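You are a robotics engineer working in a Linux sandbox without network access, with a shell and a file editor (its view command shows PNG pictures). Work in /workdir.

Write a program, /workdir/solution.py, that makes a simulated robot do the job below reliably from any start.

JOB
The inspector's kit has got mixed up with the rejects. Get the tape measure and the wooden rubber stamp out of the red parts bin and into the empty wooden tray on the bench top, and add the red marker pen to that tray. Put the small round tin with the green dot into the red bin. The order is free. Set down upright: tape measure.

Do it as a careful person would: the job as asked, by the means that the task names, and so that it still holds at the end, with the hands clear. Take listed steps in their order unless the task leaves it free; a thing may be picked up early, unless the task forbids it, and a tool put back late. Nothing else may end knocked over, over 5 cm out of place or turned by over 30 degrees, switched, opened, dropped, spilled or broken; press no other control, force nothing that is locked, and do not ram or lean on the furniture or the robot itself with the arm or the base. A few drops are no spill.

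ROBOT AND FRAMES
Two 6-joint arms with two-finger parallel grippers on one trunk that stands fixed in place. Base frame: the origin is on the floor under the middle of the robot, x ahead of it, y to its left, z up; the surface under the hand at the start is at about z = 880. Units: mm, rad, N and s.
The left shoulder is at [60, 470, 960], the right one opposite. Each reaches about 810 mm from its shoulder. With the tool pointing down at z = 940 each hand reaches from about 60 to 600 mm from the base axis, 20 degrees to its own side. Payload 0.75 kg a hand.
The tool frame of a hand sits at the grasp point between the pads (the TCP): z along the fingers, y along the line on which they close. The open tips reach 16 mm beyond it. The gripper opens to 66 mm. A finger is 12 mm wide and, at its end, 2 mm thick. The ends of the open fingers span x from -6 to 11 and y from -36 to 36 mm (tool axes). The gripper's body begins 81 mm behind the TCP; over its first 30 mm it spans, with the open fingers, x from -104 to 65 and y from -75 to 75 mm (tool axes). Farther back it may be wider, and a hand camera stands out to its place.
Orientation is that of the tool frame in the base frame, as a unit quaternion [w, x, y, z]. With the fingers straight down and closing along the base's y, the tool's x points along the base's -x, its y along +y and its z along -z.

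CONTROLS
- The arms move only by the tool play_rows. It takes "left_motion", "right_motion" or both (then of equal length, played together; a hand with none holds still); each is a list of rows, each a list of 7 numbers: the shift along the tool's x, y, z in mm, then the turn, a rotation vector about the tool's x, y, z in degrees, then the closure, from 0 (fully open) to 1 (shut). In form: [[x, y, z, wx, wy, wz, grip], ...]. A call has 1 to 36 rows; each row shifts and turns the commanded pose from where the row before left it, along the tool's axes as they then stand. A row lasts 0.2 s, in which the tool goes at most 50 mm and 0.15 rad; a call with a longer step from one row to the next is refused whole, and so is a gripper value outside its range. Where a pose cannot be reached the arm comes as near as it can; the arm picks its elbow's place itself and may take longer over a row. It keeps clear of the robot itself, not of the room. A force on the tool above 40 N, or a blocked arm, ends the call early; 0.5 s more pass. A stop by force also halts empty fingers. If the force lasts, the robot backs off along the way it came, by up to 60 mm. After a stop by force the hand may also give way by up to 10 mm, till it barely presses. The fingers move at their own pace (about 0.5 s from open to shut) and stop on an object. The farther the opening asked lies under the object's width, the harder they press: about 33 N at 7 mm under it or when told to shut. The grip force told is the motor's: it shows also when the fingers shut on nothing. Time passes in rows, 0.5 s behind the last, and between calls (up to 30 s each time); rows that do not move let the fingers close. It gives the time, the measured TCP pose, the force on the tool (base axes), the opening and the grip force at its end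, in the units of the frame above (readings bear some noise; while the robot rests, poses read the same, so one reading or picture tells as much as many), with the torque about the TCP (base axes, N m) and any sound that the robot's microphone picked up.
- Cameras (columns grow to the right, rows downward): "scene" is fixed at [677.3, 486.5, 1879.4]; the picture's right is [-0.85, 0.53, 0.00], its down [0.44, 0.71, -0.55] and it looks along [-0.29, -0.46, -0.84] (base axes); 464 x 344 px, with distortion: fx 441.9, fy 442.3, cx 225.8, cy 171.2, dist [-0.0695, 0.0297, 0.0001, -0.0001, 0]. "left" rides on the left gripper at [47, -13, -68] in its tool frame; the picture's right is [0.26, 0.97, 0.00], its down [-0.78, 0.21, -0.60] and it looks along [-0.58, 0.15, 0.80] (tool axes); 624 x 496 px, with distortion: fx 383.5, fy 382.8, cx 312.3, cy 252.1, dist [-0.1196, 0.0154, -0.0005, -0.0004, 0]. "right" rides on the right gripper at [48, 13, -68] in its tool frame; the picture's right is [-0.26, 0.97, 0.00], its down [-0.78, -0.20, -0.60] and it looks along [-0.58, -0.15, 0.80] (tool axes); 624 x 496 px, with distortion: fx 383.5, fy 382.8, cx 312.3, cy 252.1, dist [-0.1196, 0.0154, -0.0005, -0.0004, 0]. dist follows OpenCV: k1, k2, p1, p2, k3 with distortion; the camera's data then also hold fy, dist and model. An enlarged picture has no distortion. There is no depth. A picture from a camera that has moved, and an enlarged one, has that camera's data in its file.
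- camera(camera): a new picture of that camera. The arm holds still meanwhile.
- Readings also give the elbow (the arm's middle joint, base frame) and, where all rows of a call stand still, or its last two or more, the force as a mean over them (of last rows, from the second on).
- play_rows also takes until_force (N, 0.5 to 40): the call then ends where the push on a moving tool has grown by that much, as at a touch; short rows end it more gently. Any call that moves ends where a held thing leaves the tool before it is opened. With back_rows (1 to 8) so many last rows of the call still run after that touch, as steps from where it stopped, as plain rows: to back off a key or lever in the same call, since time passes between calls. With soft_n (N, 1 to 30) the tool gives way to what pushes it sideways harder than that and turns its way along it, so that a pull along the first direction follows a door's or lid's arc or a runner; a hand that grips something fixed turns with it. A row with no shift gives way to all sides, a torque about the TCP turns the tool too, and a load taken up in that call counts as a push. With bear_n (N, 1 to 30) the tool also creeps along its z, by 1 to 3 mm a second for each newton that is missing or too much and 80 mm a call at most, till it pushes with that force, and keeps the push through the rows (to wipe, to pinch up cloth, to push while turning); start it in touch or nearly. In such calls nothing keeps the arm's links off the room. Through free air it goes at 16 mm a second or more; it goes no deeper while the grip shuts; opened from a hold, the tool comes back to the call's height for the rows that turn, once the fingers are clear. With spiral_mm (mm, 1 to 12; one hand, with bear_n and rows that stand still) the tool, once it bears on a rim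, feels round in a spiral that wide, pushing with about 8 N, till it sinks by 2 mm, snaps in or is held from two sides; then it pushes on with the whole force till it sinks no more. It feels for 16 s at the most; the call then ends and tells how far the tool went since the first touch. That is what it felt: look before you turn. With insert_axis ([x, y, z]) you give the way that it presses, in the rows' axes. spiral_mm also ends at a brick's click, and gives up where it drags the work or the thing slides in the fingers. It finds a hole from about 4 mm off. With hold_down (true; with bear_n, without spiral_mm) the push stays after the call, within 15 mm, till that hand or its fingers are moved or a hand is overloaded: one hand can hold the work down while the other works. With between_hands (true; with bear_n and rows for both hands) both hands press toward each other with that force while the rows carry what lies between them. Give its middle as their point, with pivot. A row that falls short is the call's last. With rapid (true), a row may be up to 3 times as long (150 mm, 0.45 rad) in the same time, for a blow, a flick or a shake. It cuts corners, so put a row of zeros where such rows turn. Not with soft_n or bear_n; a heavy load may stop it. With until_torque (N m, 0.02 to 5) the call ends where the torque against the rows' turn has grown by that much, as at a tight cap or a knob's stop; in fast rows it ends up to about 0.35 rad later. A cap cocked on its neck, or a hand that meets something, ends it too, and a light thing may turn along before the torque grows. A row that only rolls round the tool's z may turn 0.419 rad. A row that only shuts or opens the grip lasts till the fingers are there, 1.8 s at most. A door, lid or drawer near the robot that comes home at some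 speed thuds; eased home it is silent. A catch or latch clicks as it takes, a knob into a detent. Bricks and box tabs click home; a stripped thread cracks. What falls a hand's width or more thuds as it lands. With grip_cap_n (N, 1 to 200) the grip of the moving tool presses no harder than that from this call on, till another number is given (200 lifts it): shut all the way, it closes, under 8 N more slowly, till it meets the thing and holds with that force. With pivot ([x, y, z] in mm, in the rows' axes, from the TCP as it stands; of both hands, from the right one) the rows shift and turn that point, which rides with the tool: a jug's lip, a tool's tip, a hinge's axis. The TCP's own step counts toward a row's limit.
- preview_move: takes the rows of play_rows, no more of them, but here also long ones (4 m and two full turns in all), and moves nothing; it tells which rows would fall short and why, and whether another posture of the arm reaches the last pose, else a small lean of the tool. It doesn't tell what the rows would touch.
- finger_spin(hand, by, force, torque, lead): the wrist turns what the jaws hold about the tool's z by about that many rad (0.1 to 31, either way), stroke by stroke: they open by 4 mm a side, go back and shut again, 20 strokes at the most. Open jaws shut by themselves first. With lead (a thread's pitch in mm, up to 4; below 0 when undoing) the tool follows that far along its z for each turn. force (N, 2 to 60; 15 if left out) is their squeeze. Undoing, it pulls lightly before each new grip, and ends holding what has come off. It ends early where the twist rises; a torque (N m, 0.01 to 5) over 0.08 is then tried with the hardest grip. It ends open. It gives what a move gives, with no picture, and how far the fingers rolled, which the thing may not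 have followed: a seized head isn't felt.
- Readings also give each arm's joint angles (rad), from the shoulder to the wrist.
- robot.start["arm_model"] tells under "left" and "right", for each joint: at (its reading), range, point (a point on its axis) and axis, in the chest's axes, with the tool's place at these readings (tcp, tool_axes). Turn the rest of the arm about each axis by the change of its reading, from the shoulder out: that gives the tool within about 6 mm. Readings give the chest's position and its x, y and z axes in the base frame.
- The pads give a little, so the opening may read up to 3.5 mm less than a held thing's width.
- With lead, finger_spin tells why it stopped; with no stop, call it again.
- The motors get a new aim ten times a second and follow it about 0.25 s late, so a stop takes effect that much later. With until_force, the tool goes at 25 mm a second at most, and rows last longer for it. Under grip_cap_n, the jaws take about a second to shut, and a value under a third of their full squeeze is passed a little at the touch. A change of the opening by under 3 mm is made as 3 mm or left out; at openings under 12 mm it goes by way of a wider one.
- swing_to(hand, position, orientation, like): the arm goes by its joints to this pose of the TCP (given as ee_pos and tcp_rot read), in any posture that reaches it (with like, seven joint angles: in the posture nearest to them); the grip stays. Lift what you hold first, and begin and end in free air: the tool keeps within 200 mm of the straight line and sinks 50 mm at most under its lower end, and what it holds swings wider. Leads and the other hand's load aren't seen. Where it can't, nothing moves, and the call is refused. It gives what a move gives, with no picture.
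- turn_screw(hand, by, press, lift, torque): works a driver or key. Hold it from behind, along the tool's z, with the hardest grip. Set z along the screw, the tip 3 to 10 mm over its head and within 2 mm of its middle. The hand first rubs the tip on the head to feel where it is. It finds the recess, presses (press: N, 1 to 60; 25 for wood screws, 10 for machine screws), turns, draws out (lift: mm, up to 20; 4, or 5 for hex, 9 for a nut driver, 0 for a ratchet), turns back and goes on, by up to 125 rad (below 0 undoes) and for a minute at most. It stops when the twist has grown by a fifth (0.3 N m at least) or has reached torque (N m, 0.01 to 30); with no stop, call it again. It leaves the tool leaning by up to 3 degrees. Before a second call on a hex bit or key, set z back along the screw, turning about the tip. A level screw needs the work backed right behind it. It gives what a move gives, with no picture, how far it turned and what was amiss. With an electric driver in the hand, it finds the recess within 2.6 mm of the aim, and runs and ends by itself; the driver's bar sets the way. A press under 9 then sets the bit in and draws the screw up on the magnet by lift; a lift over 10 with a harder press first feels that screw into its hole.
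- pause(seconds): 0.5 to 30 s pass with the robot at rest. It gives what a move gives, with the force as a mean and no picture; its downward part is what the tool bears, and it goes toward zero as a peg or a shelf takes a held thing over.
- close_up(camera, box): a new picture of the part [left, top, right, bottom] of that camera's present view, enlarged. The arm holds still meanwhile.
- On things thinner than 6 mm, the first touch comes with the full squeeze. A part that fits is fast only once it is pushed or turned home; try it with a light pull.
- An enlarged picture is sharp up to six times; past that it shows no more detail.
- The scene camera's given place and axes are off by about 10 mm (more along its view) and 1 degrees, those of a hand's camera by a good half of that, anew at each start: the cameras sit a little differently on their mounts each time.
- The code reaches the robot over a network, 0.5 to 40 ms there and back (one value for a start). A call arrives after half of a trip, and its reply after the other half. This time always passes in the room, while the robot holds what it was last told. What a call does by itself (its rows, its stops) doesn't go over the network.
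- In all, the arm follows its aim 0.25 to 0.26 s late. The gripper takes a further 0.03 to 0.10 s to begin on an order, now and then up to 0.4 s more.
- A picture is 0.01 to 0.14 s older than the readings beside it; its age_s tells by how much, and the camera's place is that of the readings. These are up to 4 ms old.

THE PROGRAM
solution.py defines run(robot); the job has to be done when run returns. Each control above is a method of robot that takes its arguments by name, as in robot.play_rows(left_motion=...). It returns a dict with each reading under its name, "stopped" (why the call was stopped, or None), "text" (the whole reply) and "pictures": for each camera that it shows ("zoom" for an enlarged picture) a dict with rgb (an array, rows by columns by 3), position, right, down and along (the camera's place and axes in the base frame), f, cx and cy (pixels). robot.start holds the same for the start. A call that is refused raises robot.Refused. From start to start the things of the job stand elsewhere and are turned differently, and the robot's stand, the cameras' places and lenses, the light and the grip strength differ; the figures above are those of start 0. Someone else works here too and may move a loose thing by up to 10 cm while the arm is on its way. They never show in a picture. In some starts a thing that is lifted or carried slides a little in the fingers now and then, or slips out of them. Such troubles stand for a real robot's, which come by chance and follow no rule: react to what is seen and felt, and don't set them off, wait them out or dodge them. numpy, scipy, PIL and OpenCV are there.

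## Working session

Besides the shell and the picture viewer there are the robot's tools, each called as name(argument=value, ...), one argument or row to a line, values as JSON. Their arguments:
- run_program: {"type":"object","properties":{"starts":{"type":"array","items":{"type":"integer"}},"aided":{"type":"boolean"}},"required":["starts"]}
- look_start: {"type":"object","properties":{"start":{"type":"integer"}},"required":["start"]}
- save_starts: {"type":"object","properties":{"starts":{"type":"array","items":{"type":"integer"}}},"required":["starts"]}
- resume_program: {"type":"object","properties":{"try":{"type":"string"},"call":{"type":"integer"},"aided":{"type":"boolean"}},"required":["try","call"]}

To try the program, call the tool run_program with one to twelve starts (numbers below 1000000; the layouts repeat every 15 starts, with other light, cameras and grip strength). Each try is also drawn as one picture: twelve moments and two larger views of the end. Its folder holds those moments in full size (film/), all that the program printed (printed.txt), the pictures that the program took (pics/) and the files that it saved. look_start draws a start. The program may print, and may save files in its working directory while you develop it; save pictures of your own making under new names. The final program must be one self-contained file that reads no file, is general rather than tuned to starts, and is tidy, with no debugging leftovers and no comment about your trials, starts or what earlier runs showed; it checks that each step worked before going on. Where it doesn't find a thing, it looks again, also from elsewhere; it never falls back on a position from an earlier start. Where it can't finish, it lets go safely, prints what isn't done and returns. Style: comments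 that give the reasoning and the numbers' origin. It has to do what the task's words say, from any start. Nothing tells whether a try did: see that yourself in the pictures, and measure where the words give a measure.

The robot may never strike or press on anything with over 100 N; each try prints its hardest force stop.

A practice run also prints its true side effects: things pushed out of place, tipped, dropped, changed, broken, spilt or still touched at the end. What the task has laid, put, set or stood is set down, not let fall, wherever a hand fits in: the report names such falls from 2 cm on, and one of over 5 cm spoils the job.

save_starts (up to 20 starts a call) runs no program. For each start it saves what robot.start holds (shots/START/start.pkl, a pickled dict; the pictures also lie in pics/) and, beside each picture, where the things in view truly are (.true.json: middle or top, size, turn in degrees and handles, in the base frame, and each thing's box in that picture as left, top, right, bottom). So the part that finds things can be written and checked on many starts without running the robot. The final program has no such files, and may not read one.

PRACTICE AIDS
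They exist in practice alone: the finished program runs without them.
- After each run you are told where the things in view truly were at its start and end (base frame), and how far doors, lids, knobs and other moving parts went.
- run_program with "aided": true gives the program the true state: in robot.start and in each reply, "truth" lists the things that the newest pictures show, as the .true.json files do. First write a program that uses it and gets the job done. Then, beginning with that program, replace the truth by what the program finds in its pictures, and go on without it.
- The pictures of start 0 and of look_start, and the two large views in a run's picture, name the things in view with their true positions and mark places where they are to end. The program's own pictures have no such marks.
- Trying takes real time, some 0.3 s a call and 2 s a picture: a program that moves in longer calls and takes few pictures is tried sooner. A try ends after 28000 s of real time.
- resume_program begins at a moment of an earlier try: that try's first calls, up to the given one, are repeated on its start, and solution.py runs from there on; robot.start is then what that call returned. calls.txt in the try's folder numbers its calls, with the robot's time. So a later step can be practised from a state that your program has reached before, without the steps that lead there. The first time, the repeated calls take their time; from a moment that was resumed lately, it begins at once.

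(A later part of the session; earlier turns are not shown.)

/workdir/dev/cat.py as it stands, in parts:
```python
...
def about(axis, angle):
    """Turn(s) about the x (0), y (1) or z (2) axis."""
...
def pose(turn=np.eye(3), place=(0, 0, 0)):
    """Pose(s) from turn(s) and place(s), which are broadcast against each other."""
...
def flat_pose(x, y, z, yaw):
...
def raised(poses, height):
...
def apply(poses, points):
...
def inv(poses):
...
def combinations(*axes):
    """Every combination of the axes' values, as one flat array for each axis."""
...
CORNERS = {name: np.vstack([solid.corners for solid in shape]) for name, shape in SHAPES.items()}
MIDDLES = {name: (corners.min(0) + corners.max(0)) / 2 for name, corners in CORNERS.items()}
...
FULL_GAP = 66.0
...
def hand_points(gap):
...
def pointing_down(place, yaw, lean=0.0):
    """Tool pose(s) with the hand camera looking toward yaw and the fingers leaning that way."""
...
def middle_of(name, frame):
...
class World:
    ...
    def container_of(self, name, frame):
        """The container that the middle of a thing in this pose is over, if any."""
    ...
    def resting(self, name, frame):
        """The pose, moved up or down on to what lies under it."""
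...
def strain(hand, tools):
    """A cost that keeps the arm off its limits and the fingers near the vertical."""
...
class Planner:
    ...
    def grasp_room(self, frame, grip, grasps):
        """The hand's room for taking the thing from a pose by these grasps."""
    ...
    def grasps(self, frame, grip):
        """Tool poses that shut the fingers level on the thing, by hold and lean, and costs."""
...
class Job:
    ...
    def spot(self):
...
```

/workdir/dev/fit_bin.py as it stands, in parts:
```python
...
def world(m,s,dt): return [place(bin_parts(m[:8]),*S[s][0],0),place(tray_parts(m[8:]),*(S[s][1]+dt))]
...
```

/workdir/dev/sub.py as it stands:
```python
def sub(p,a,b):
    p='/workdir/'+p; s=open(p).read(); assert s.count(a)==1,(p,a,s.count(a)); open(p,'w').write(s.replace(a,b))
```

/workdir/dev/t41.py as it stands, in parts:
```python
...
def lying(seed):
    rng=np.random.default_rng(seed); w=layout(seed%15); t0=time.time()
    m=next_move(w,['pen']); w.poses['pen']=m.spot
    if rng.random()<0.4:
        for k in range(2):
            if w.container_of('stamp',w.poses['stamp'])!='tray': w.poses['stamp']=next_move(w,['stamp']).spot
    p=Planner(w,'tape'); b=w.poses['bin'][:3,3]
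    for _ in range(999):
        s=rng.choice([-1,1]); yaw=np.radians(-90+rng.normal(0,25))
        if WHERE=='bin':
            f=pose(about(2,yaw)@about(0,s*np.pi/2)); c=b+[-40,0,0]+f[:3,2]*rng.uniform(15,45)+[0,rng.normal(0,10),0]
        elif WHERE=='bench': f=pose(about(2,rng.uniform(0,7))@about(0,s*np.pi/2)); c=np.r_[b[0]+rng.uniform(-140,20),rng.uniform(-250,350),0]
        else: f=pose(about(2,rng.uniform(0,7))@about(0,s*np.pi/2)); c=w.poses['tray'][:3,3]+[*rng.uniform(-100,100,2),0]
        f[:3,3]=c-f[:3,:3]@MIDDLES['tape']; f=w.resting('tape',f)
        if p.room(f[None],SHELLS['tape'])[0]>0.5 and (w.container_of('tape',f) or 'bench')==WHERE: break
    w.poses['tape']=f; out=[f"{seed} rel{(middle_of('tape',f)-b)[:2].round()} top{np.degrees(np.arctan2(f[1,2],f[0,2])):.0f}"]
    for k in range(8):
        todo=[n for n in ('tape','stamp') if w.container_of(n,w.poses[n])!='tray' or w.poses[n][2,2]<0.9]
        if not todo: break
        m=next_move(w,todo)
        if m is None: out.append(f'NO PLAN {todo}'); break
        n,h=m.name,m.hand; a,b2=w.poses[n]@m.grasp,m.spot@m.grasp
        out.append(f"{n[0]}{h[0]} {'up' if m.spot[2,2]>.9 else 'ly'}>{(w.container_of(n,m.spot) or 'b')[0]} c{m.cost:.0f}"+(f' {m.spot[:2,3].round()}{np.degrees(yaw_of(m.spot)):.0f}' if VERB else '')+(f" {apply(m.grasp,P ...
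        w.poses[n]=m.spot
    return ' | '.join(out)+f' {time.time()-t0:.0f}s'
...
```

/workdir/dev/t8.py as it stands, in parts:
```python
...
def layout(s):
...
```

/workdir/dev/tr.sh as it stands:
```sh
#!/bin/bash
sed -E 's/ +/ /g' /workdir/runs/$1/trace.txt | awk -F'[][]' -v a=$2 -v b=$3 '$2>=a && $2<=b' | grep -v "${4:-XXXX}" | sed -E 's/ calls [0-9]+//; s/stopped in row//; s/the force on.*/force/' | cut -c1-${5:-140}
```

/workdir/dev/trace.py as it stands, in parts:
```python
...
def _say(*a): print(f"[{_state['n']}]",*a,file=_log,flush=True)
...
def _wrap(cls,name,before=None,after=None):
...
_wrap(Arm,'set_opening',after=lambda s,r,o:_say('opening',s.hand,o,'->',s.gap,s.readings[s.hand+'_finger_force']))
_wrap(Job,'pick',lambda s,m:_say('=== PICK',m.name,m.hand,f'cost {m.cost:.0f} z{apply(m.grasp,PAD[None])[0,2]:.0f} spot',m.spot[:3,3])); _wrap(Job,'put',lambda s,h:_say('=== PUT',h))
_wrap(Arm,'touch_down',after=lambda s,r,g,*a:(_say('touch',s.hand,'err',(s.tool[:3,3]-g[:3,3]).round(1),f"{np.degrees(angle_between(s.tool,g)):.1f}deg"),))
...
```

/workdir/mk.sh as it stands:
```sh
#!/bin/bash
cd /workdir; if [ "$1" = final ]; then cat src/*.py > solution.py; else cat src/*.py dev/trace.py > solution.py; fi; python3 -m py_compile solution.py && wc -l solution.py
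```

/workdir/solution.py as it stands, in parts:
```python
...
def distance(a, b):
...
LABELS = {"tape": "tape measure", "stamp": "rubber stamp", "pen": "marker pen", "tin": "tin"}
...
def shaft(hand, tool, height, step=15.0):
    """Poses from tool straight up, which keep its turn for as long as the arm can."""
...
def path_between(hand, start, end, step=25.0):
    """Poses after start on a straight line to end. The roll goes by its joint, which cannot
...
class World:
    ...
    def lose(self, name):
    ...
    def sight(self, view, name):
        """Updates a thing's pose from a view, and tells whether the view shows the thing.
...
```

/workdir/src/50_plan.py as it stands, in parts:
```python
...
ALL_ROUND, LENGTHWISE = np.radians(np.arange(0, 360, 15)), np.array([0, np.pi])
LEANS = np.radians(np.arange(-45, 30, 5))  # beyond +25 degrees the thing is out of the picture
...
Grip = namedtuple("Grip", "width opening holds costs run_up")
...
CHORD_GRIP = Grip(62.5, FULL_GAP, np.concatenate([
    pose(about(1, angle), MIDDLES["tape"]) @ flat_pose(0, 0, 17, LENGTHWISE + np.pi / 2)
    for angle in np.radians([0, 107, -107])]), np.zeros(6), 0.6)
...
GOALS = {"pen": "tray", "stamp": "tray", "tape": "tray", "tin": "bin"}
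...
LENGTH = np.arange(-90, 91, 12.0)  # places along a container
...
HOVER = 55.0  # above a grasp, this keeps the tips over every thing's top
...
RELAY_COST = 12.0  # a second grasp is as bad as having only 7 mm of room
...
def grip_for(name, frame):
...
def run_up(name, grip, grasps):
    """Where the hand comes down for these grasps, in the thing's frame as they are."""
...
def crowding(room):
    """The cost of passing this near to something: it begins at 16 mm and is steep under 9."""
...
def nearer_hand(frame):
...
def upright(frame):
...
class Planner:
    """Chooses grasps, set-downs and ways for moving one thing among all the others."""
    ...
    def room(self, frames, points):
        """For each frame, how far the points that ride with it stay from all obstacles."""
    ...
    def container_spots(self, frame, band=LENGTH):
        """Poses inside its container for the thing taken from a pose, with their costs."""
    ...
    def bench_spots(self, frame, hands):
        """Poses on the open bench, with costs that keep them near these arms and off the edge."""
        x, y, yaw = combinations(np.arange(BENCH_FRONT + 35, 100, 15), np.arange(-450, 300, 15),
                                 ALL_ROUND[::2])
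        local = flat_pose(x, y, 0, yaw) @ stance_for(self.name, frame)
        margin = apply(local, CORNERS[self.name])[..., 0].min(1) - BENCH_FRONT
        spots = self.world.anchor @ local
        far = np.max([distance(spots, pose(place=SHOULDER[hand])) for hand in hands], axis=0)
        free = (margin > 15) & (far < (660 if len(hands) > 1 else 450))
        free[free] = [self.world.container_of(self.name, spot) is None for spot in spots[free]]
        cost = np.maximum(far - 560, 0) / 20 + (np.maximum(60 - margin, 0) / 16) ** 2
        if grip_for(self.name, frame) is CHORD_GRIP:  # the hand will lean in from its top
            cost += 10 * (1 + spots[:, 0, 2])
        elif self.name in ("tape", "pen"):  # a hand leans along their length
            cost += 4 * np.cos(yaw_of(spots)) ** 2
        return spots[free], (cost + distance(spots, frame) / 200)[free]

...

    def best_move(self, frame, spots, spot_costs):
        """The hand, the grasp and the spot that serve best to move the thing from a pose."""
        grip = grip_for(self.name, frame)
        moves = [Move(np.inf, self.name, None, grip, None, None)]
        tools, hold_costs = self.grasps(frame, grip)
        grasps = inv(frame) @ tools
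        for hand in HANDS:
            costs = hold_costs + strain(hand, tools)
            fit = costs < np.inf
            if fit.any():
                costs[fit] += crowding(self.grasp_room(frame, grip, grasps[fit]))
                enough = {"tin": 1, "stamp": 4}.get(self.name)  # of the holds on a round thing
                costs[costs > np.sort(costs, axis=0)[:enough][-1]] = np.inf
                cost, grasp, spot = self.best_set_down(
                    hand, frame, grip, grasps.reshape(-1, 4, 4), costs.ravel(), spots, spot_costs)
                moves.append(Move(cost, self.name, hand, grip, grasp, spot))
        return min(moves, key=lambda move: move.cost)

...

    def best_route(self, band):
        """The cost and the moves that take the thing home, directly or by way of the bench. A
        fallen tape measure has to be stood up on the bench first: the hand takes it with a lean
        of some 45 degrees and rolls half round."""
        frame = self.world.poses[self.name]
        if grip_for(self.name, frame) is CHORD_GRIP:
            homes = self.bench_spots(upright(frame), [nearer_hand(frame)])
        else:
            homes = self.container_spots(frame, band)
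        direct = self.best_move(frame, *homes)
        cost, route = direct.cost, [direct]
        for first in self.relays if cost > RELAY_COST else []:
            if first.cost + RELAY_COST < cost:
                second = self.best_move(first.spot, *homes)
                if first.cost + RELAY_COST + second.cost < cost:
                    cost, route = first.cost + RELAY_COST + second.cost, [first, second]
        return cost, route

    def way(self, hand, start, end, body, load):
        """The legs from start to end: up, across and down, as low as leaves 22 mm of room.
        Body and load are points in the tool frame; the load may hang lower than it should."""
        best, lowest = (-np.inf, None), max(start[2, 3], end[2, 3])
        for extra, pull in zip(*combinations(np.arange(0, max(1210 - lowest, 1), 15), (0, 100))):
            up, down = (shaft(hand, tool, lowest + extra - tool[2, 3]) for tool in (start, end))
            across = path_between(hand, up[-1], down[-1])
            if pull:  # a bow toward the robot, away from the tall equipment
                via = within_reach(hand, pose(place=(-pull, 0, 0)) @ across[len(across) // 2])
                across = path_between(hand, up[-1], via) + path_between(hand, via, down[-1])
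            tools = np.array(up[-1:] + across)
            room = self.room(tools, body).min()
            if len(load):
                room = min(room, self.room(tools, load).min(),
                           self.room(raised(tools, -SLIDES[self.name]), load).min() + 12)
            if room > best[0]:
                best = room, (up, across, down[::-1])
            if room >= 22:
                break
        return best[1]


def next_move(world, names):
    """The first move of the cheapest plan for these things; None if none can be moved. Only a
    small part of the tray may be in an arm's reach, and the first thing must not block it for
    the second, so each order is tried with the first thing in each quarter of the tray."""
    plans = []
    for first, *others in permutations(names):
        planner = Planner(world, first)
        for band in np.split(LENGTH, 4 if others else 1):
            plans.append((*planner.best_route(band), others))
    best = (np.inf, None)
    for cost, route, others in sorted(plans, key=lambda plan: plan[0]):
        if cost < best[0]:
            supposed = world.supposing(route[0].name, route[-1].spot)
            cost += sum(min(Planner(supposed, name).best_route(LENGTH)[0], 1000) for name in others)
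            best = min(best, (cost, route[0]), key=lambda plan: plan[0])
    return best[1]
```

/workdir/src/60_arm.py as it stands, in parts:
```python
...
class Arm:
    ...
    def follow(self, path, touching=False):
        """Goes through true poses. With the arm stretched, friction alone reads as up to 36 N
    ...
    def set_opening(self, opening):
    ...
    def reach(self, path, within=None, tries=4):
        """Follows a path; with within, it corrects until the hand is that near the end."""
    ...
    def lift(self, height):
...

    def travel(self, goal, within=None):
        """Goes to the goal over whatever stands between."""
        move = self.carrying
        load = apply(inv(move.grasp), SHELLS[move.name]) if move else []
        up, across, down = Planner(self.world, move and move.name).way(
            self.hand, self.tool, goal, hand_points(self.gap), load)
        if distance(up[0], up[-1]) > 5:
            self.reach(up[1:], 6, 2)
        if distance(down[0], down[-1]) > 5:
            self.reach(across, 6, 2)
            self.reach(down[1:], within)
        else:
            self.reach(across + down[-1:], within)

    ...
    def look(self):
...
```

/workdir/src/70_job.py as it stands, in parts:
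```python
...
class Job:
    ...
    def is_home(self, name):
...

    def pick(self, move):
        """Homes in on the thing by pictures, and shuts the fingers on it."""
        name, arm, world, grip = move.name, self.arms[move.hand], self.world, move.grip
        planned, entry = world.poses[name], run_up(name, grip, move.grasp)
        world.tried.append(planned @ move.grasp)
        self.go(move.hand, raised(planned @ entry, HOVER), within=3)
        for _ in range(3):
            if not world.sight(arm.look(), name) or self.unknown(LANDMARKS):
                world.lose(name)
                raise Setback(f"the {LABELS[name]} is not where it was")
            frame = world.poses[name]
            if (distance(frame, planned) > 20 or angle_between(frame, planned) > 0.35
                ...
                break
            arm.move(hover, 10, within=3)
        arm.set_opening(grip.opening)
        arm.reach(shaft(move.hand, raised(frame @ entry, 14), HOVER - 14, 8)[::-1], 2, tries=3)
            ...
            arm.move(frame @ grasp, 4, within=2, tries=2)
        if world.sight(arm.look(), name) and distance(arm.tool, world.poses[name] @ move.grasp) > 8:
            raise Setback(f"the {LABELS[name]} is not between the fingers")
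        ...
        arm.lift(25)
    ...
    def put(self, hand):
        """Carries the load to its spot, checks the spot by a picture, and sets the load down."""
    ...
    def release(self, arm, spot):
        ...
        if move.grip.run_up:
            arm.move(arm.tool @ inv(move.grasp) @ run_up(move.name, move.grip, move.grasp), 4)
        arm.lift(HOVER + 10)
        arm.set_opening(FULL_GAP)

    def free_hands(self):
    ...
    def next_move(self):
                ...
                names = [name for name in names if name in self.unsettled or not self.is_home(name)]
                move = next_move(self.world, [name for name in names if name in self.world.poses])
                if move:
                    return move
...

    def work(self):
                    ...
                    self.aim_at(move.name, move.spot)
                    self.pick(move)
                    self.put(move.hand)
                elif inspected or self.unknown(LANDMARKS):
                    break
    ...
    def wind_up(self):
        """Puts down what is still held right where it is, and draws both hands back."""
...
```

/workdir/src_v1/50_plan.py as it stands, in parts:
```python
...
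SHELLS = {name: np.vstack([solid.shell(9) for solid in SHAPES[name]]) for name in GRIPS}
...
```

resume_program(
  try="020_start16",
  call=112,
  aided=true,
)

```text
start 16: the program ran to its end; ended at 329 s after 68 calls; force stops 0; side effects: tape measure tipped; picture: runs/024_start16/film.png
truly, at the start (base frame, mm): tape measure middle [430.0, 120.0, 917.0], turned -90.0 degrees; wooden tray top [399.0, -90.0, 884.0], turned 89.0 degrees; rubber stamp middle [515.0, 120.0, 923.0], turned -90.0 degrees; marker pen middle [409.0, -300.0, 889.0], turned 69.0 degrees; green-dot desiccant tin middle [434.0, 305.0, 887.0], turned -132.0 degrees; reject bin top [470.0, 120.0, 884.0], turned -90.0 degrees; reject bin middle [470.0, 120.0, 942.0], turned -90.0 degrees; empty wooden tray middle [399.0, -90.0, 893.0], turned 89.0 degrees; brass cartridge middle [642.0, -510.0, 893.0], turned 3.0 degrees; right bench drawer middle [449.0, -400.0, 752.0], slid to 0.0 (shut 0.0, open 360.0); brass cartridge middle [664.0, -510.0, 893.0], turned 3.0 degrees
truly, at the end (base frame, mm): tape measure middle [427.0, 387.0, 896.0], turned -91.0 degrees; wooden tray top [399.0, -90.0, 884.0], turned 89.0 degrees; rubber stamp middle [515.0, 120.0, 923.0], turned -90.0 degrees; marker pen middle [394.0, -111.0, 898.0], turned 179.0 degrees; green-dot desiccant tin middle [434.0, 305.0, 887.0], turned -132.0 degrees; reject bin top [470.0, 120.0, 884.0], turned -90.0 degrees; bench scale tare button middle [611.0, 420.0, 944.0], slid to -0.0 (shut 0.0, open 2.0); left bench drawer middle [449.0, 500.0, 752.0], slid to 0.0 (shut 0.0, open 360.0); reject bin middle [470.0, 120.0, 942.0], turned -90.0 degrees; lot 2208 steel can middle [746.0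, 260.0, 971.0], turned 90.0 degrees; bench scale middle [785.0, 480.0, 1060.0], turned -90.0 degrees; brass cartridge middle [642.0, -510.0, 893.0], turned 3.0 degrees; right bench drawer middle [449.0, -400.0, 752.0], slid to 0.0 (shut 0.0, open 360.0); brass cartridge middle [664.0, -510.0, 893.0], turned 3.0 degrees; brass cartridge middle [642.0, -250.0, 897.0], turned 3.0 degrees
truly, parts that move: right bench drawer slides from 0 (shut) to 360 (open) mm: 0 at the start, 0 to 0 on the way, 0 at the end; bench scale tare button slides from 0 (shut) to 2 (open) mm: -0 at the start, -0 to -0 on the way, -0 at the end; left bench drawer slides from 0 (shut) to 360 (open) mm: 0 at the start, 0 to 0 on the way, 0 at the end
```

```bash
cd /workdir && dev/tr.sh 024_start16 44 200 'sight [ps]\|sight tin\|landmarks\|missing\|move \|look ' 150 | head -78
```

```text
[44] opening left 66.0 -> 66.0 0.0
[47] opening left 66.0 -> 66.0 0.0
[48] sight tape [418.9 395.9 897.5] -86 tilt 90 q1.60 s0.45 
[48] LYING ON BENCH
[48] room [21. 21.5] True [405.9 395. 909.5] yaw4 lean0 side0
[51] sight tape [418.9 392.1 897.5] -84 tilt 90 q1.16 s1.00 
[51] room [20.1 21. ] True [406. 390.8 909.5] yaw6 lean0 side0
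[53] sight tape [418.9 392.1 897.5] -84 tilt 90 q1.29 s1.00 
[57] sight tape [418.4 392.5 897.5] -85 tilt 90 q1.41 s0.98 
[58] TRUTH tape [428.0, 388.0, 896.0] -87.0 90 880.0
[58] opening left 0 -> 62.9 26.6
[59] TRUTH tape [428.0, 388.0, 917.0] -87.0 90 901.0
[60] TRUTH tape [428.0, 388.0, 942.0] -86.0 90 925.0
[61] TRUTH tape [428.0, 388.0, 943.0] -86.0 90 927.0
[62] TRUTH tape [429.0, 388.0, 943.0] -86.0 90 927.0
[63] TRUTH tape [429.0, 389.0, 944.0] -86.0 90 928.0
[63] cap 15 63.2 15.6
[64] TRUTH tape [429.0, 389.0, 945.0] -86.0 90 928.0
[64] cap 10 63.2 10.6
[65] STOPPED  4 (left hand): the held thing left the tool; the commanded pose is now the measured one
[65] TRUTH tape [427.0, 387.0, 896.0] -91.0 90 880.0
[65] cap 7 45.3 0.1
[66] cap 5 12.1 0.0
[67] cap 3 0.9 0.0
[68] end 157 s
```

```bash
cd /workdir && PYTHONPATH=dev python3 - <<'E'
from sub import sub
P='src/50_plan.py'
s=open(P).read()
a=s.index("    def best_route(self, band):"); b=s.index("        direct = self.best_move(frame, *homes)")
s=s[:a]+'''    def best_route(self, homes):
        """The cost and the moves that take the thing to one of these spots, with their costs,
        directly or by way of the bench."""
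        frame = self.world.poses[self.name]
'''+s[b:]
open(P,'w').write(s)
sub(P,'''    def best_move(self, frame, spots, spot_costs):
''','''    def best_move(self, frame, spots, spot_costs, grip=None):
''')
sub(P,"        grip = grip_for(self.name, frame)\n","        grip = grip or grip_for(self.name, frame)\n")
sub(P,'''    def way(self, hand''','''    def best_way_home(self, band=LENGTH):
        return self.best_route(self.container_spots(self.world.poses[self.name], band))

    def best_drag(self):
        """The move that slides the thing, under the shut fingertips, to where it has most room."""
        frame = self.world.poses[self.name]
        top = *middle_of(self.name, frame)[:2], apply(frame, CORNERS[self.name])[:, 2].max()
        tips = Grip(0.0, 0.0, inv(frame) @ raised(flat_pose(*top, ALL_ROUND), 3), 0 * ALL_ROUND, 0.0)
        x, y = combinations(*[np.arange(-48, 49, 6)] * 2)
        spots, halfway = (flat_pose(x * share, y * share, 0, 0) @ frame for share in (1, 0.5))
        free = (np.hypot(x, y) > 10) & (self.room(halfway, SHELLS[self.name]) > 0)
        costs = np.hypot(x, y) / 10 - self.room(spots, SHELLS[self.name])
        return self.best_move(frame, spots[free], costs[free], tips)

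    def way(self, hand''')
sub(P,"planner.best_route(band), others","planner.best_way_home(band), others")
sub(P,"Planner(supposed, name).best_route(LENGTH)[0]","Planner(supposed, name).best_way_home()[0]")
s=open(P).read()
s=s.rstrip('\n')+'''


def rescue_move(world):
    """The next move for a tape measure that lies on its side, if there is one. It is stood up on
    the bench by a hand that takes it at a lean and rolls half round. From close quarters it is
    first taken out as it lies, and before that slid off the walls if the fingers need room."""
    if "tape" not in world.poses or grip_for("tape", world.poses["tape"]) is not CHORD_GRIP:
        return None
    frame, planner = world.poses["tape"], Planner(world, "tape")
    cost, route = planner.best_route(planner.bench_spots(upright(frame), [nearer_hand(frame)]))
    move = route[0] if cost < 60 else min(route[0], planner.best_drag(), key=lambda m: m.cost)
    return move if move.cost < np.inf else None


'''
open(P,'w').write(s)
sub('dev/t41.py',"m=next_move(w,todo)\n        if m is None","m=rescue_move(w) or next_move(w,todo)\n        if m is None")
sub('dev/t41.py',"{'up' if m.spot[2,2]>.9 else 'ly'}","{'DRAG' if m.grip.width==0 else 'up' if m.spot[2,2]>.9 else 'ly'}")
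sub('dev/t41.py',"""    if rng.random()<0.4:
        for k in range(2):
            if w.container_of('stamp',w.poses['stamp'])!='tray': w.poses['stamp']=next_move(w,['stamp']).spot
""","""    for k in range(2):
        m=next_move(w,['tape','stamp'])
        if m.name!='stamp': break
        w.poses['stamp']=m.spot
        if w.container_of('stamp',m.spot): break
""")
E
cd dev; export OMP_NUM_THREADS=1; timeout 570 python3 t41.py bin 'range(30)'
```

```text
0 rel[-56.   2.] top177 | tl DRAG>b c-29 | tl ly>b c13 [-16.  29.] l10/10 | tl up>b c8 [ 0. 50.] l-30/60 | tl up>b c17 | tr up>t c7 | sl up>t c24 58s
1 rel[-22.  -6.] top21 | tl DRAG>b c-25 | tl ly>b c9 [16. 29.] l5/5 | tl up>b c10 [-0. 51.] l-20/70 | sl up>t c5 | tl up>t c7 20s
2 rel[-14.  23.] top45 | tl DRAG>b c-22 | tl DRAG>b c-18 | tl DRAG>b c-24 | tl DRAG>b c-18 | tl DRAG>b c-24 | tl DRAG>b c-18 | tl DRAG>b c-24 | tl DRAG>b c-18 14s
3 rel[-57.  29.] top116 | tl DRAG>b c-23 | tl DRAG>b c-17 | tl DRAG>b c-26 | tl DRAG>b c-17 | tl DRAG>b c-26 | tl DRAG>b c-17 | tl DRAG>b c-26 | tl DRAG>b c-17 19s
4 rel[-60.  11.] top139 | tl DRAG>b c-22 | tl DRAG>b c-16 | tl ly>b c35 [16. 29.] l5/5 | tl up>b c6 [-0. 51.] l-25/65 | tl up>t c6 | sl up>t c39 27s
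5 rel[-66.  21.] top147 | tl DRAG>b c-20 | tl DRAG>b c-17 | tl DRAG>b c-23 | tl DRAG>b c-17 | tl DRAG>b c-23 | tl DRAG>b c-17 | tl DRAG>b c-23 | tl DRAG>b c-17 12s
6 rel[-21.  17.] top44 | tl DRAG>b c-23 | tl DRAG>b c-18 | tl DRAG>b c-24 | tl DRAG>b c-18 | tl DRAG>b c-24 | tl DRAG>b c-18 | tl DRAG>b c-24 | tl DRAG>b c-18 16s
7 rel[-12.  -1.] top-12 | tl DRAG>b c-27 | tl DRAG>b c-20 | tl ly>b c30 [-16.  29.] l5/5 | tl up>b c16 [-0. 51.] l-20/70 | sl up>t c2 | tl up>t c2 32s
8 rel[-61.  10.] top147 | tl DRAG>b c-22 | tl DRAG>b c-16 | tl DRAG>b c-22 | tl DRAG>b c-16 | tl DRAG>b c-22 | tl DRAG>b c-16 | tl DRAG>b c-22 | tl DRAG>b c-16 20s
9 rel[-7. 10.] top6 | tl DRAG>b c-27 | tl DRAG>b c-21 | tl DRAG>b c-29 | tl DRAG>b c-21 | tl DRAG>b c-29 | tl DRAG>b c-21 | tl DRAG>b c-29 | tl DRAG>b c-21 38s
10 rel[-59.  10.] top174 | tl DRAG>b c-27 | tl ly>b c8 [16. 29.] l5/5 | tl up>b c7 [-0. 51.] l-25/65 | tl up>b c0 | tl up>t c14 | sl up>b c2 | sl up>t c13 37s
11 rel[-13.  13.] top34 | tl ly>b c25 [16. 29.] l0/0 | tl up>b c7 [-0. 50.] l-45/45 | tl up>b c19 | tr up>t c1 36s
12 rel[-59.  -2.] top-154 | tl DRAG>b c-23 | tl DRAG>b c-23 | tl DRAG>b c-23 | tl DRAG>b c-23 | tl DRAG>b c-23 | tl DRAG>b c-23 | tl DRAG>b c-23 | tl DRAG>b c-23 46s
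13 rel[-23.   4.] top-9 | tl DRAG>b c-28 | tl ly>b c11 [-16.  29.] l10/10 | tl up>b c10 [-0. 51.] l-35/55 | tl up>t c6 | sl up>t c6 23s
14 rel[-71.   5.] top171 | tl DRAG>b c-27 | tl ly>b c8 [16. 29.] l5/5 | tl up>b c7 [-0. 51.] l-25/65 | tl up>b c14 | tr up>t c5 38s
15 rel[-64. -18.] top-160 | tl DRAG>b c-24 | tl DRAG>b c-19 | tl DRAG>b c-27 | tl DRAG>b c-19 | tl DRAG>b c-27 | tl DRAG>b c-19 | tl DRAG>b c-27 | tl DRAG>b c-19 51s
16 rel[-57.   5.] top-164 | tl DRAG>b c-25 | tl ly>b c9 [-16.  29.] l5/5 | tl up>b c8 [-0. 50.] l-20/70 | tl up>t c4 | sl up>t c5 18s
17 rel[-71. -17.] top-172 | tl DRAG>b c-25 | tl DRAG>b c-19 | tl ly>b c8 [-16.  29.] l10/10 | tl up>b c11 [-0. 51.] l-25/65 | tl up>t c7 | sl up>t c5 26s
18 rel[-61.   0.] top152 | tl DRAG>b c-24 | tl ly>b c25 [16. 29.] l5/5 | tl up>b c6 [-0. 51.] l-25/65 | tl up>b c0 | tl up>t c14 | sl up>b c2 | sl up>t c7 34s
19 rel[-61. -16.] top-155 | tl DRAG>b c-24 | tl DRAG>b c-19 | tl DRAG>b c-25 | tl DRAG>b c-19 | tl DRAG>b c-25 | tl DRAG>b c-19 | tl DRAG>b c-25 | tl DRAG>b c-19 33s
20 rel[-56.  -6.] top-150 | tl DRAG>b c-26 | tl DRAG>b c-17 | tl DRAG>b c-26 | tl DRAG>b c-17 | tl DRAG>b c-26 | tl DRAG>b c-17 | tl DRAG>b c-26 | tl DRAG>b c-17 13s
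21 rel[-60.   3.] top-156 | tl DRAG>b c-24 | tl DRAG>b c-19 | tl ly>b c11 [-16.  29.] l10/10 | tl up>b c8 [-0. 51.] l-40/50 | tl up>t c20 | sl up>t c8 23s
22 rel[-55.   3.] top150 | tl DRAG>b c-25 | tl DRAG>b c-16 | tl DRAG>b c-24 | tl DRAG>b c-16 | tl DRAG>b c-24 | tl DRAG>b c-16 | tl DRAG>b c-24 | tl DRAG>b c-16 26s
23 rel[-21. -21.] top5 | tl DRAG>b c-26 | tl ly>b c25 [16. 29.] l5/5 | tl up>b c13 [-0. 50.] l-45/45 | tl up>t c11 | sl up>t c8 35s
24 rel[-8.  3.] top9 | tl DRAG>b c-27 | tl DRAG>b c-21 | tl DRAG>b c-29 | tl DRAG>b c-21 | tl DRAG>b c-29 | tl DRAG>b c-21 | tl DRAG>b c-29 | tl DRAG>b c-21 36s
25 rel[-61. -23.] top180 | tl DRAG>b c-24 | tl ly>b c14 [16. 29.] l10/10 | tl up>b c7 [-0. 51.] l-25/65 | tl up>b c0 | tl up>t c14 | sl up>b c2 | sl up>t c13 37s
26 rel[-44.  32.] top105 | tl DRAG>b c-22 | tl DRAG>b c-28 | tl ly>b c6 [-0. 51.] l10/10 | tl up>b c6 [-0. 51.] l-25/65 | tl up>b c19 | tr up>t c1 37s
27 rel[-22.  -5.] top19 | tl ly>b c8 [16. 29.] l10/10 | tl up>b c6 [-0. 51.] l-25/65 | tl up>t c36 12s
28 rel[-65.  -3.] top-173 | tl DRAG>b c-27 | tl DRAG>b c-21 | tl DRAG>b c-29 | tl DRAG>b c-21 | tl DRAG>b c-29 | tl DRAG>b c-21 | tl DRAG>b c-29 | tl DRAG>b c-21 43s
29 rel[-71.  -2.] top-179 | tl DRAG>b c-27 | tl DRAG>b c-29 | tl DRAG>b c-29 | tl DRAG>b c-29 | tl DRAG>b c-29 | tl DRAG>b c-29 | tl DRAG>b c-29 | tl DRAG>b c-29 68s
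```

```bash
cd /workdir/dev && cat > t42.py <<'E'
from t8 import *
for L in (9,12,13,14,0,4):
    w=layout(L); w.poses['pen']=next_move(w,['pen']).spot; b=w.poses['bin'][:3,3]
    f=pose(about(2,-np.pi/2)@about(0,np.pi/2)); f[:3,3]=b+[-40,0,0]-f[:3,:3]@MIDDLES['tape']; f=w.resting('tape',f); w.poses['tape']=f
    p=Planner(w,'tape'); homes=p.bench_spots(upright(f),['left'])
    print(L,'tin',w.poses['tin'][:2,3],'bin',b[:2],len(homes[0]))
    for m in p.relays:
        if m.spot is None: print('  none'); continue
        tools,c=p.grasps(m.spot,CHORD_GRIP); st=strain('left',tools); room=p.grasp_room(m.spot,CHORD_GRIP,(inv(m.spot)@tools)[:2,:6].reshape(-1,4,4))
        print('  ',round(m.cost),middle_of('tape',m.spot),'top',np.degrees(np.arctan2(m.spot[1,2],m.spot[0,2])).round(),'second',p.best_move(m.spot,*homes).cost,'\n     strain',st[:2,:6].ravel(),'room',room)
E
OMP_NUM_THREADS=1 python3 t42.py
```

```text
9 tin [315. 301.] bin [420. 120.] 2042
  none
   10 [390.  270.  897.5] top 180.0 second inf 
     strain [0.9 0.7 0.6 0.4 0.3 0.2 5.8 4.4 3.1 1.8 0.8 0.4] room [-35.  -20.  -11.5  -6.5  -1.5  -0.2  -0.2  -0.2  -0.2  -0.2  -0.2  -0.2]
12 tin [438. 367.] bin [420.  70.] 1716
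  none
   10 [390.  220.  897.5] top 180.0 second inf 
     strain [0.9 0.7 0.6 0.4 0.3 0.2 1.7 1.3 1.  0.8 0.5 0.3] room [-35.  -20.  -11.5  -6.5  -1.5  -0.2  -0.2  -0.2  -0.2  -0.2  -0.2  -0.2]
13 tin [471. 260.] bin [420. 120.] 2042
  none
   10 [360.  270.  897.5] top 180.0 second 13.112286415289677 
     strain [0.9 0.7 0.6 0.4 0.3 0.2 7.9 6.1 4.4 2.8 1.4 0.5] room [-9.  -0.2 -0.2 -0.2 -0.2 -0.2 11.3  8.7  2.5  0.2 -0.1 -0.2]
14 tin [343. 364.] bin [420.  70.] 1716
  none
   10 [390.  220.  897.5] top 180.0 second inf 
     strain [0.9 0.7 0.6 0.4 0.3 0.2 1.7 1.3 1.  0.8 0.5 0.3] room [-35.  -20.  -11.5  -6.5  -1.5  -0.2  -0.2  -0.2  -0.2  -0.2  -0.2  -0.2]
0 tin [296. 277.] bin [420.  70.] 1716
  none
   10 [390.  220.  897.5] top 180.0 second inf 
     strain [0.9 0.7 0.6 0.4 0.3 0.2 1.7 1.3 1.  0.8 0.5 0.3] room [-35.  -20.  -11.5  -6.5  -1.5  -0.2  -0.2  -0.2  -0.2  -0.2  -0.2  -0.2]
4 tin [342. 317.] bin [420.  70.] 1716
  none
   10 [390.  220.  897.5] top 180.0 second inf 
     strain [0.9 0.7 0.6 0.4 0.3 0.2 1.7 1.3 1.  0.8 0.5 0.3] room [-35.  -20.  -11.5  -6.5  -1.5  -0.2  -0.2  -0.2  -0.2  -0.2  -0.2  -0.2]
```

```bash
cd /workdir && PYTHONPATH=dev python3 - <<'E'
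from sub import sub
P='src/50_plan.py'
sub(P,'''        if grip_for(self.name, frame) is CHORD_GRIP:  # the hand will lean in from its top
            cost += 10 * (1 + spots[:, 0, 2])
''','''        if grip_for(self.name, frame) is CHORD_GRIP:  # a hand will lean in from its top
            toward_foot = np.arctan2(-spots[:, 1, 2], -spots[:, 0, 2])
            for lean in np.radians([25, 45]):
                tools = pointing_down(apply(spots, CHORD_GRIP.holds[:1, :3, 3])[:, 0], toward_foot, lean)
                cost[free] += crowding(self.room(tools[free], hand_points(FULL_GAP)[::4]))
            cost += 10 * (1 - np.cos(toward_foot))
''')
sub(P,'''        free = (np.hypot(x, y) > 10) & (self.room(halfway, SHELLS[self.name]) > 0)
        costs = np.hypot(x, y) / 10 - self.room(spots, SHELLS[self.name])
        return self.best_move(frame, spots[free], costs[free], tips)
''','''        free = (np.hypot(x, y) > 10) & (self.room(halfway, SHELLS[self.name]) > 0)
        grasps = inv(frame) @ self.grasps(frame, CHORD_GRIP)[0][:, (LEANS > -0.1)].reshape(-1, 4, 4)
        rooms = [np.minimum(*(self.room(spots[free] @ at, hand_points(FULL_GAP)[::4])
                              for at in (grasp, run_up(self.name, CHORD_GRIP, grasp))))
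                 for grasp in grasps]
        return self.best_move(frame, spots[free], 3 * crowding(np.max(rooms, axis=0)) + np.hypot(x, y)[free] / 20, tips)
''')
E
cd dev; export OMP_NUM_THREADS=1; timeout 570 python3 t41.py bin '(2,3,5,6,8,9,12,15,19,20,22,24,28,29,4,7)'
```

```text
2 rel[-14.  23.] top45 | tl DRAG>b c29 | tl DRAG>b c29 | tl ly>b c29 [16. 29.] l5/5 | tl up>b c6 [-0. 51.] l-25/65 | tl up>t c10 | sl up>t c5 22s
3 rel[-57.  29.] top116 | tl DRAG>b c16 | tl ly>b c38 [ 0. 51.] l10/10 | tl up>b c6 [-0. 51.] l-25/65 | tl up>b c0 | tl up>t c14 | sl up>b c2 | sl up>t c7 34s
5 rel[-66.  21.] top147 | tl DRAG>b c14 | tl ly>b c26 [16. 29.] l5/5 | tl up>b c5 [ 0. 50.] l-30/60 | tl up>t c2 | sl up>t c9 16s
6 rel[-21.  17.] top44 | tl DRAG>b c28 | tl DRAG>b c28 | tl DRAG>b c28 | tl DRAG>b c28 | tl DRAG>b c28 | tl DRAG>b c28 | tl DRAG>b c28 | tl DRAG>b c28 19s
8 rel[-61.  10.] top147 | tl DRAG>b c16 | tl ly>b c11 [16. 29.] l15/15 | tl up>b c8 [-0. 51.] l-25/65 | sl up>t c6 | tl up>t c17 28s
9 rel[-7. 10.] top6 | tl DRAG>b c9 | tl ly>b c5 [16. 29.] l10/10 | tl up>b c9 [-0. 50.] l-20/70 | tl up>t c4 | sl up>t c8 27s
12 rel[-59.  -2.] top-154 | tl DRAG>b c7 | tl ly>b c3 [-16.  29.] l15/15 | tl up>b c6 [-0. 51.] l-25/65 | tl up>b c0 | tl up>t c22 14s
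15 rel[-64. -18.] top-160 | tl DRAG>b c8 | tl ly>b c4 [-16.  29.] l10/10 | tl up>b c8 [-0. 51.] l-20/70 | tl up>b c18 | tr up>t c7 | sl up>t c24 55s
19 rel[-61. -16.] top-155 | tl DRAG>b c10 | tl ly>b c5 [-16.  29.] l15/15 | tl up>b c6 [ 0. 51.] l-25/65 | tl up>b c0 | tl up>t c9 | sl up>t c39 36s
20 rel[-56.  -6.] top-150 | tl DRAG>b c10 | tl ly>b c10 [-16.  29.] l10/10 | tl up>b c7 [ 0. 51.] l-25/65 | tl up>t c4 | sl up>t c16 18s
22 rel[-55.   3.] top150 | tl DRAG>b c11 | tl ly>b c25 [16. 29.] l5/5 | tl up>b c16 [-0. 50.] l-20/70 | sl up>t c2 | tl up>t c2 27s
24 rel[-8.  3.] top9 | tl DRAG>b c6 | tl ly>b c5 [16. 29.] l15/15 | tl up>b c9 [-0. 50.] l-20/70 | tl up>t c4 | sl up>t c8 27s
28 rel[-65.  -3.] top-173 | tl DRAG>b c6 | tl ly>b c4 [-16.  29.] l15/15 | tl up>b c7 [-0. 51.] l-25/65 | tl up>t c5 | sl up>t c6 19s
29 rel[-71.  -2.] top-179 | tl DRAG>b c7 | tl ly>b c10 [-16.  29.] l5/5 | tl up>b c6 [ 0. 51.] l-25/65 | tl up>b c17 | tr up>t c1 39s
4 rel[-60.  11.] top139 | tl DRAG>b c39 | tl ly>b c37 [16. 29.] l5/5 | tl up>b c7 [-0. 51.] l-25/65 | tl up>t c6 | sl up>t c39 27s
7 rel[-12.  -1.] top-12 | tl DRAG>b c5 | tl ly>b c5 [-16.  29.] l15/15 | tl up>b c9 [-0. 50.] l-20/70 | sl up>t c2 | tl up>t c2 18s
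```

```bash
cd /workdir && PYTHONPATH=dev python3 - <<'E'
from sub import sub
P='src/50_plan.py'
s=open(P).read()
a=s.index("    def best_drag(self):"); b=s.index("    def way(self, hand")
s=s[:a]+'''    def best_drag(self):
        """The move that slides the lying tape measure, under the shut fingertips, to where the
        hand has the most room for a chord grip."""
        frame, hand = self.world.poses["tape"], hand_points(FULL_GAP)[::4]
        x, y = combinations(*[np.arange(-48, 49, 6)] * 2)
        spots, halfway = (flat_pose(x * share, y * share, 0, 0) @ frame for share in (1, 0.5))
        grasps = inv(frame) @ self.grasps(frame, CHORD_GRIP)[0][:, LEANS > -0.1].reshape(-1, 4, 4)
        rooms = [np.minimum(self.room(spots @ grasp, hand), self.room(spots @ entry, hand))
                 for grasp, entry in zip(grasps, run_up("tape", CHORD_GRIP, grasps))]
        costs = 3 * crowding(np.max(rooms, axis=0)) + np.hypot(x, y) / 20
        costs[self.room(halfway, SHELLS["tape"]) < -2] = np.inf
        on_top = flat_pose(*middle_of("tape", frame) + [0, 0, 20], ALL_ROUND)
        tips = Grip(0.0, FULL_GAP, inv(frame) @ on_top, np.zeros(len(on_top)), 0.0)
        return self.best_move(frame, spots, costs, tips)

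'''+s[b:]
open(P,'w').write(s)
sub(P,'''    move = route[0] if cost < 60 else min(route[0], planner.best_drag(), key=lambda m: m.cost)
    return move if move.cost < np.inf else None
''','''    if cost > 5 * RELAY_COST:
        drag = planner.best_drag()
        if drag.cost < cost and distance(drag.spot, frame) > 10:
            return drag
    return route[0] if cost < np.inf else None
''')
sub(P,'''            toward_foot = np.arctan2(-spots[:, 1, 2], -spots[:, 0, 2])
            for lean in np.radians([25, 45]):
                tools = pointing_down(apply(spots, CHORD_GRIP.holds[:1, :3, 3])[:, 0], toward_foot, lean)
                cost[free] += crowding(self.room(tools[free], hand_points(FULL_GAP)[::4]))
            cost += 10 * (1 - np.cos(toward_foot))
''','''            to_foot = np.arctan2(-spots[:, 1, 2], -spots[:, 0, 2])
            cost += 10 * (1 - np.cos(to_foot))
            for lean in np.radians([25, 45]):
                tools = pointing_down((spots @ CHORD_GRIP.holds[0])[:, :3, 3], to_foot, lean)
                cost[free] += crowding(self.room(tools[free], hand_points(FULL_GAP)[::4]))
''')
J='src/70_job.py'
sub(J,'''    def pick(self, move):
        """Homes in on the thing by pictures, and shuts the fingers on it."""
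''','''    def home_in(self, move):
        """Brings the hand over the thing, guided by pictures."""
''')
s=open(J).read()
a=s.index("        arm.set_opening(grip.opening)"); b=s.index("        if world.sight(arm.look(), name) and distance")
s=s[:a]+'''        arm.set_opening(grip.opening if grip.width else 0)
        arm.reach(shaft(move.hand, raised(frame @ entry, 14), HOVER - 14, 8)[::-1], 2, tries=3)

    def drag(self, move):
        """Slides the thing below the hand to its spot. Aimed 8 mm too low, the soft arm presses
        with some 10 N, and the fingertips hold better than the ground does."""
        arm = self.arms[move.hand]
        start, end = (raised(frame @ move.grasp, -8)
                      for frame in (self.world.poses[move.name], self.spot()))
        arm.follow(shaft(move.hand, start, 22, 4)[::-1] + path_between(move.hand, start, end, 5),
                   touching=True)
        self.world.lose(move.name)
        self.let_go(arm)

    def pick(self, move):
        """Shuts the fingers on the thing below the hand, and lifts it."""
        name, arm, world, grip = move.name, self.arms[move.hand], self.world, move.grip
        for grasp in [run_up(name, grip, move.grasp), move.grasp][0 if grip.run_up else 1:]:
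            arm.move(world.poses[name] @ grasp, 4, within=2, tries=2)
'''+s[b:]
open(J,'w').write(s)
sub(J,'''run_up(move.name, move.grip, move.grasp), 4)
        arm.lift(HOVER + 10)
        arm.set_opening(FULL_GAP)
''','''run_up(move.name, move.grip, move.grasp), 4)
        arm.withdraw()
''')
sub(J,'''                arm.lift(HOVER + 10)
                arm.set_opening(FULL_GAP)
''','''                arm.withdraw()
''')
sub(J,"        self.let_go(arm)\n","        arm.withdraw()\n")
sub('src/60_arm.py','''    def travel(self, goal''','''    def withdraw(self):
        """Draws the fingers up clear of what they were at, and opens them fully."""
        self.lift(HOVER + 10)
        self.set_opening(FULL_GAP)

    def travel(self, goal''')
sub(J,'''                    self.pick(move)
                    self.put(move.hand)
''','''                    self.home_in(move)
                    if move.grip.width:
                        self.pick(move)
                        self.put(move.hand)
                    else:
                        self.drag(move)
''')
sub(J,'''                move = next_move(self.world, [name for name in names if name in self.world.poses])
''','''                known = [name for name in names if name in self.world.poses]
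                move = "tape" in known and rescue_move(self.world) or next_move(self.world, known)
''')
sub(P,'''    if "tape" not in world.poses or grip_for("tape", world.poses["tape"]) is not CHORD_GRIP:
        return None
    frame, planner = world.poses["tape"], Planner(world, "tape")
''','''    frame = world.poses["tape"]
    if grip_for("tape", frame) is not CHORD_GRIP:
        return None
    planner = Planner(world, "tape")
''')
sub('dev/trace.py',"_wrap(Job,'pick',","_wrap(Job,'pick'); _wrap(Job,'drag',lambda s,m:_say('=== DRAG')); _wrap(Job,'home_in',")
E
cat > dev/exp1.py <<'E'

def _exp(robot):
    job=Job(robot); w=job.world
    for n in LABELS: w.lost[n]=flat_pose(430,110,884,0)
    job.work(); job.wind_up()
    print({n:job.is_home(n) for n in GOALS})
_run=_exp
E
./mk.sh && cat dev/exp1.py >> solution.py;  awk 'length>100{print FILENAME": "FNR": "length}' src/*.py
```

```text
1818 solution.py
```

resume_program(
  try="012_start16",
  call=74,
  aided=true,
)

```text
start 16: the program ran to its end; ended at 484 s after 214 calls; force stops 0; side effects: none; picture: runs/025_start16/film.png
truly, at the start (base frame, mm): tape measure middle [430.0, 120.0, 917.0], turned -90.0 degrees; wooden tray top [399.0, -90.0, 884.0], turned 89.0 degrees; rubber stamp middle [515.0, 120.0, 923.0], turned -90.0 degrees; marker pen middle [409.0, -300.0, 889.0], turned 69.0 degrees; green-dot desiccant tin middle [434.0, 305.0, 887.0], turned -132.0 degrees; reject bin top [470.0, 120.0, 884.0], turned -90.0 degrees; reject bin middle [470.0, 120.0, 942.0], turned -90.0 degrees; empty wooden tray middle [399.0, -90.0, 893.0], turned 89.0 degrees; brass cartridge middle [642.0, -510.0, 893.0], turned 3.0 degrees; right bench drawer middle [449.0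, -400.0, 752.0], slid to 0.0 (shut 0.0, open 360.0); brass cartridge middle [664.0, -510.0, 893.0], turned 3.0 degrees
truly, at the end (base frame, mm): tape measure middle [461.0, -71.0, 922.0], turned -17.0 degrees; wooden tray top [399.0, -90.0, 884.0], turned 89.0 degrees; rubber stamp middle [332.0, -53.0, 928.0], turned -179.0 degrees; marker pen middle [395.0, -111.0, 898.0], turned 179.0 degrees; green-dot desiccant tin middle [481.0, 95.0, 891.0], turned -171.0 degrees; reject bin top [470.0, 120.0, 884.0], turned -90.0 degrees; bench scale tare button middle [611.0, 420.0, 944.0], slid to -0.0 (shut 0.0, open 2.0); reject bin middle [470.0, 120.0, 942.0], turned -90.0 degrees; left bench drawer middle [449.0, 500.0, 752.0], slid to 0.0 (shut 0.0, open 360.0); right bench drawer middle [449.0, -400.0, 752.0], slid to 0.0 (shut 0.0, open 360.0); brass cartridge middle [642.0, -510.0, 893.0], turned 3.0 degrees; brass cartridge middle [664.0, -510.0, 893.0], turned 3.0 degrees
truly, parts that move: right bench drawer slides from 0 (shut) to 360 (open) mm: 0 at the start, 0 to 0 on the way, 0 at the end; bench scale tare button slides from 0 (shut) to 2 (open) mm: -0 at the start, -0 to -0 on the way, -0 at the end; left bench drawer slides from 0 (shut) to 360 (open) mm: 0 at the start, 0 to 0 on the way, 0 at the end
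{'pen': True, 'stamp': True, 'tape': np.True_, 'tin': True}
```

```bash
cd /workdir && dev/tr.sh 025_start16 14 400 'sight [ps]\|sight tin\|landmarks\|missing\|move \|look \|opening\|held-model' 130 | head -70
```

```text
[18] sight tape [403.3 118.1 901.5] -109 tilt 90 q1.51 s1.00 FOUND q2.19
[18] === PICK tape left cost 21 z34 spot [470.9 101. 901.5]
[22] sight tape [399.7 118.5 901.5] -108 tilt 90 q2.00 s0.90 
[24] === DRAG
[25] TRUTH tape [437.0, 105.0, 900.0] -114.0 90 884.0
[30] sight tape [440.4 108.4 901.5] -116 tilt 90 q1.52 s1.00 FOUND q2.01
[30] === PICK tape left cost 5 z29 spot [461.7 394.2 897.5]
[33] sight tape [435.6 113.4 901.5] -111 tilt 90 q2.18 s0.40 
[35] sight tape [435.2 113.5 901.5] -112 tilt 90 q2.10 s0.51 
[40] TRUTH tape [434.0, 108.0, 900.0] -111.0 90 884.0
[41] TRUTH tape [435.0, 108.0, 900.0] -111.0 90 884.0
[42] TRUTH tape [436.0, 108.0, 900.0] -111.0 90 884.0
[43] sight tape [436.7 113.3 901.5] -113 tilt 90 q1.45 s0.91 
[45] === PUT left
[62] touch left err [ 2.4 -1.1 -0.9] 1.1deg
[67] sight tape [426. 393.7 897.5] -86 tilt 90 q1.62 s0.35 
[67] === PICK tape left cost 8 z50 spot [468.9 411. 880. ]
[71] sight tape [429. 387.3 897.5] -85 tilt 90 q1.08 s0.96 
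[73] sight tape [429. 387. 897.5] -88 tilt 90 q1.04 s0.95 
[80] sight tape [431.5 387. 897.5] -88 tilt 90 q1.07 s0.78 FOUND q1.19
[81] TRUTH tape [433.0, 385.0, 896.0] -87.0 90 880.0
[82] === PUT left
[98] touch left err [ 4.2 -0.7 -2. ] 1.9deg
[100] TRUTH tape [477.0, 406.0, 913.0] 32.0 1 880.0
[103] === PICK tape left cost 5 z35 spot [462.2 -64.7 889. ]
[108] sight tape [477.4 405.8 913.5] 33 tilt 0 q1.80 s1.00 
[110] sight tape [476.9 406.8 913.5] 32 tilt 0 q1.67 s1.00 
[115] sight tape [476.4 406.8 913.5] 31 tilt 0 q1.52 s0.97 
[116] TRUTH tape [477.0, 407.0, 913.0] 32.0 1 880.0
[117] === PUT left
[134] touch left err [ 3. -3.3 15.2] 2.4deg
[135] TRUTH tape [461.0, -71.0, 922.0] -17.0 0 889.0
[138] sight tape [462.3 -68.9 922.5] -19 tilt 0 q2.56 s1.00 
[138] === PICK stamp left cost 5 z46 spot [338.4 -55.5 889. ]
[151] === PUT left
[158] sight tape [465.5 -67.6 922.5] -14 tilt 0 q2.29 s0.96 
[169] TRUTH pen [395.0, -111.0, 898.0] 179.0 0 889.0
[170] touch left err [-1.1 1.3 -2.1] 0.9deg
[174] sight tape [465.1 -67.8 922.5] -16 tilt 0 q2.33 s0.87 
[174] === PICK tin left cost 3 z8 spot [480.8 100.5 884. ]
[186] === PUT left
[200] touch left err [ 2.7 -3.1 -0.8] 0.8deg
[207] sight tape [469.8 -71. 922.5] -18 tilt 0 q1.68 s0.87 
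[212] sight tape [465.3 -68.8 922.5] -15 tilt 0 q2.33 s1.00 
[212] === END
[214] end 703 s
```

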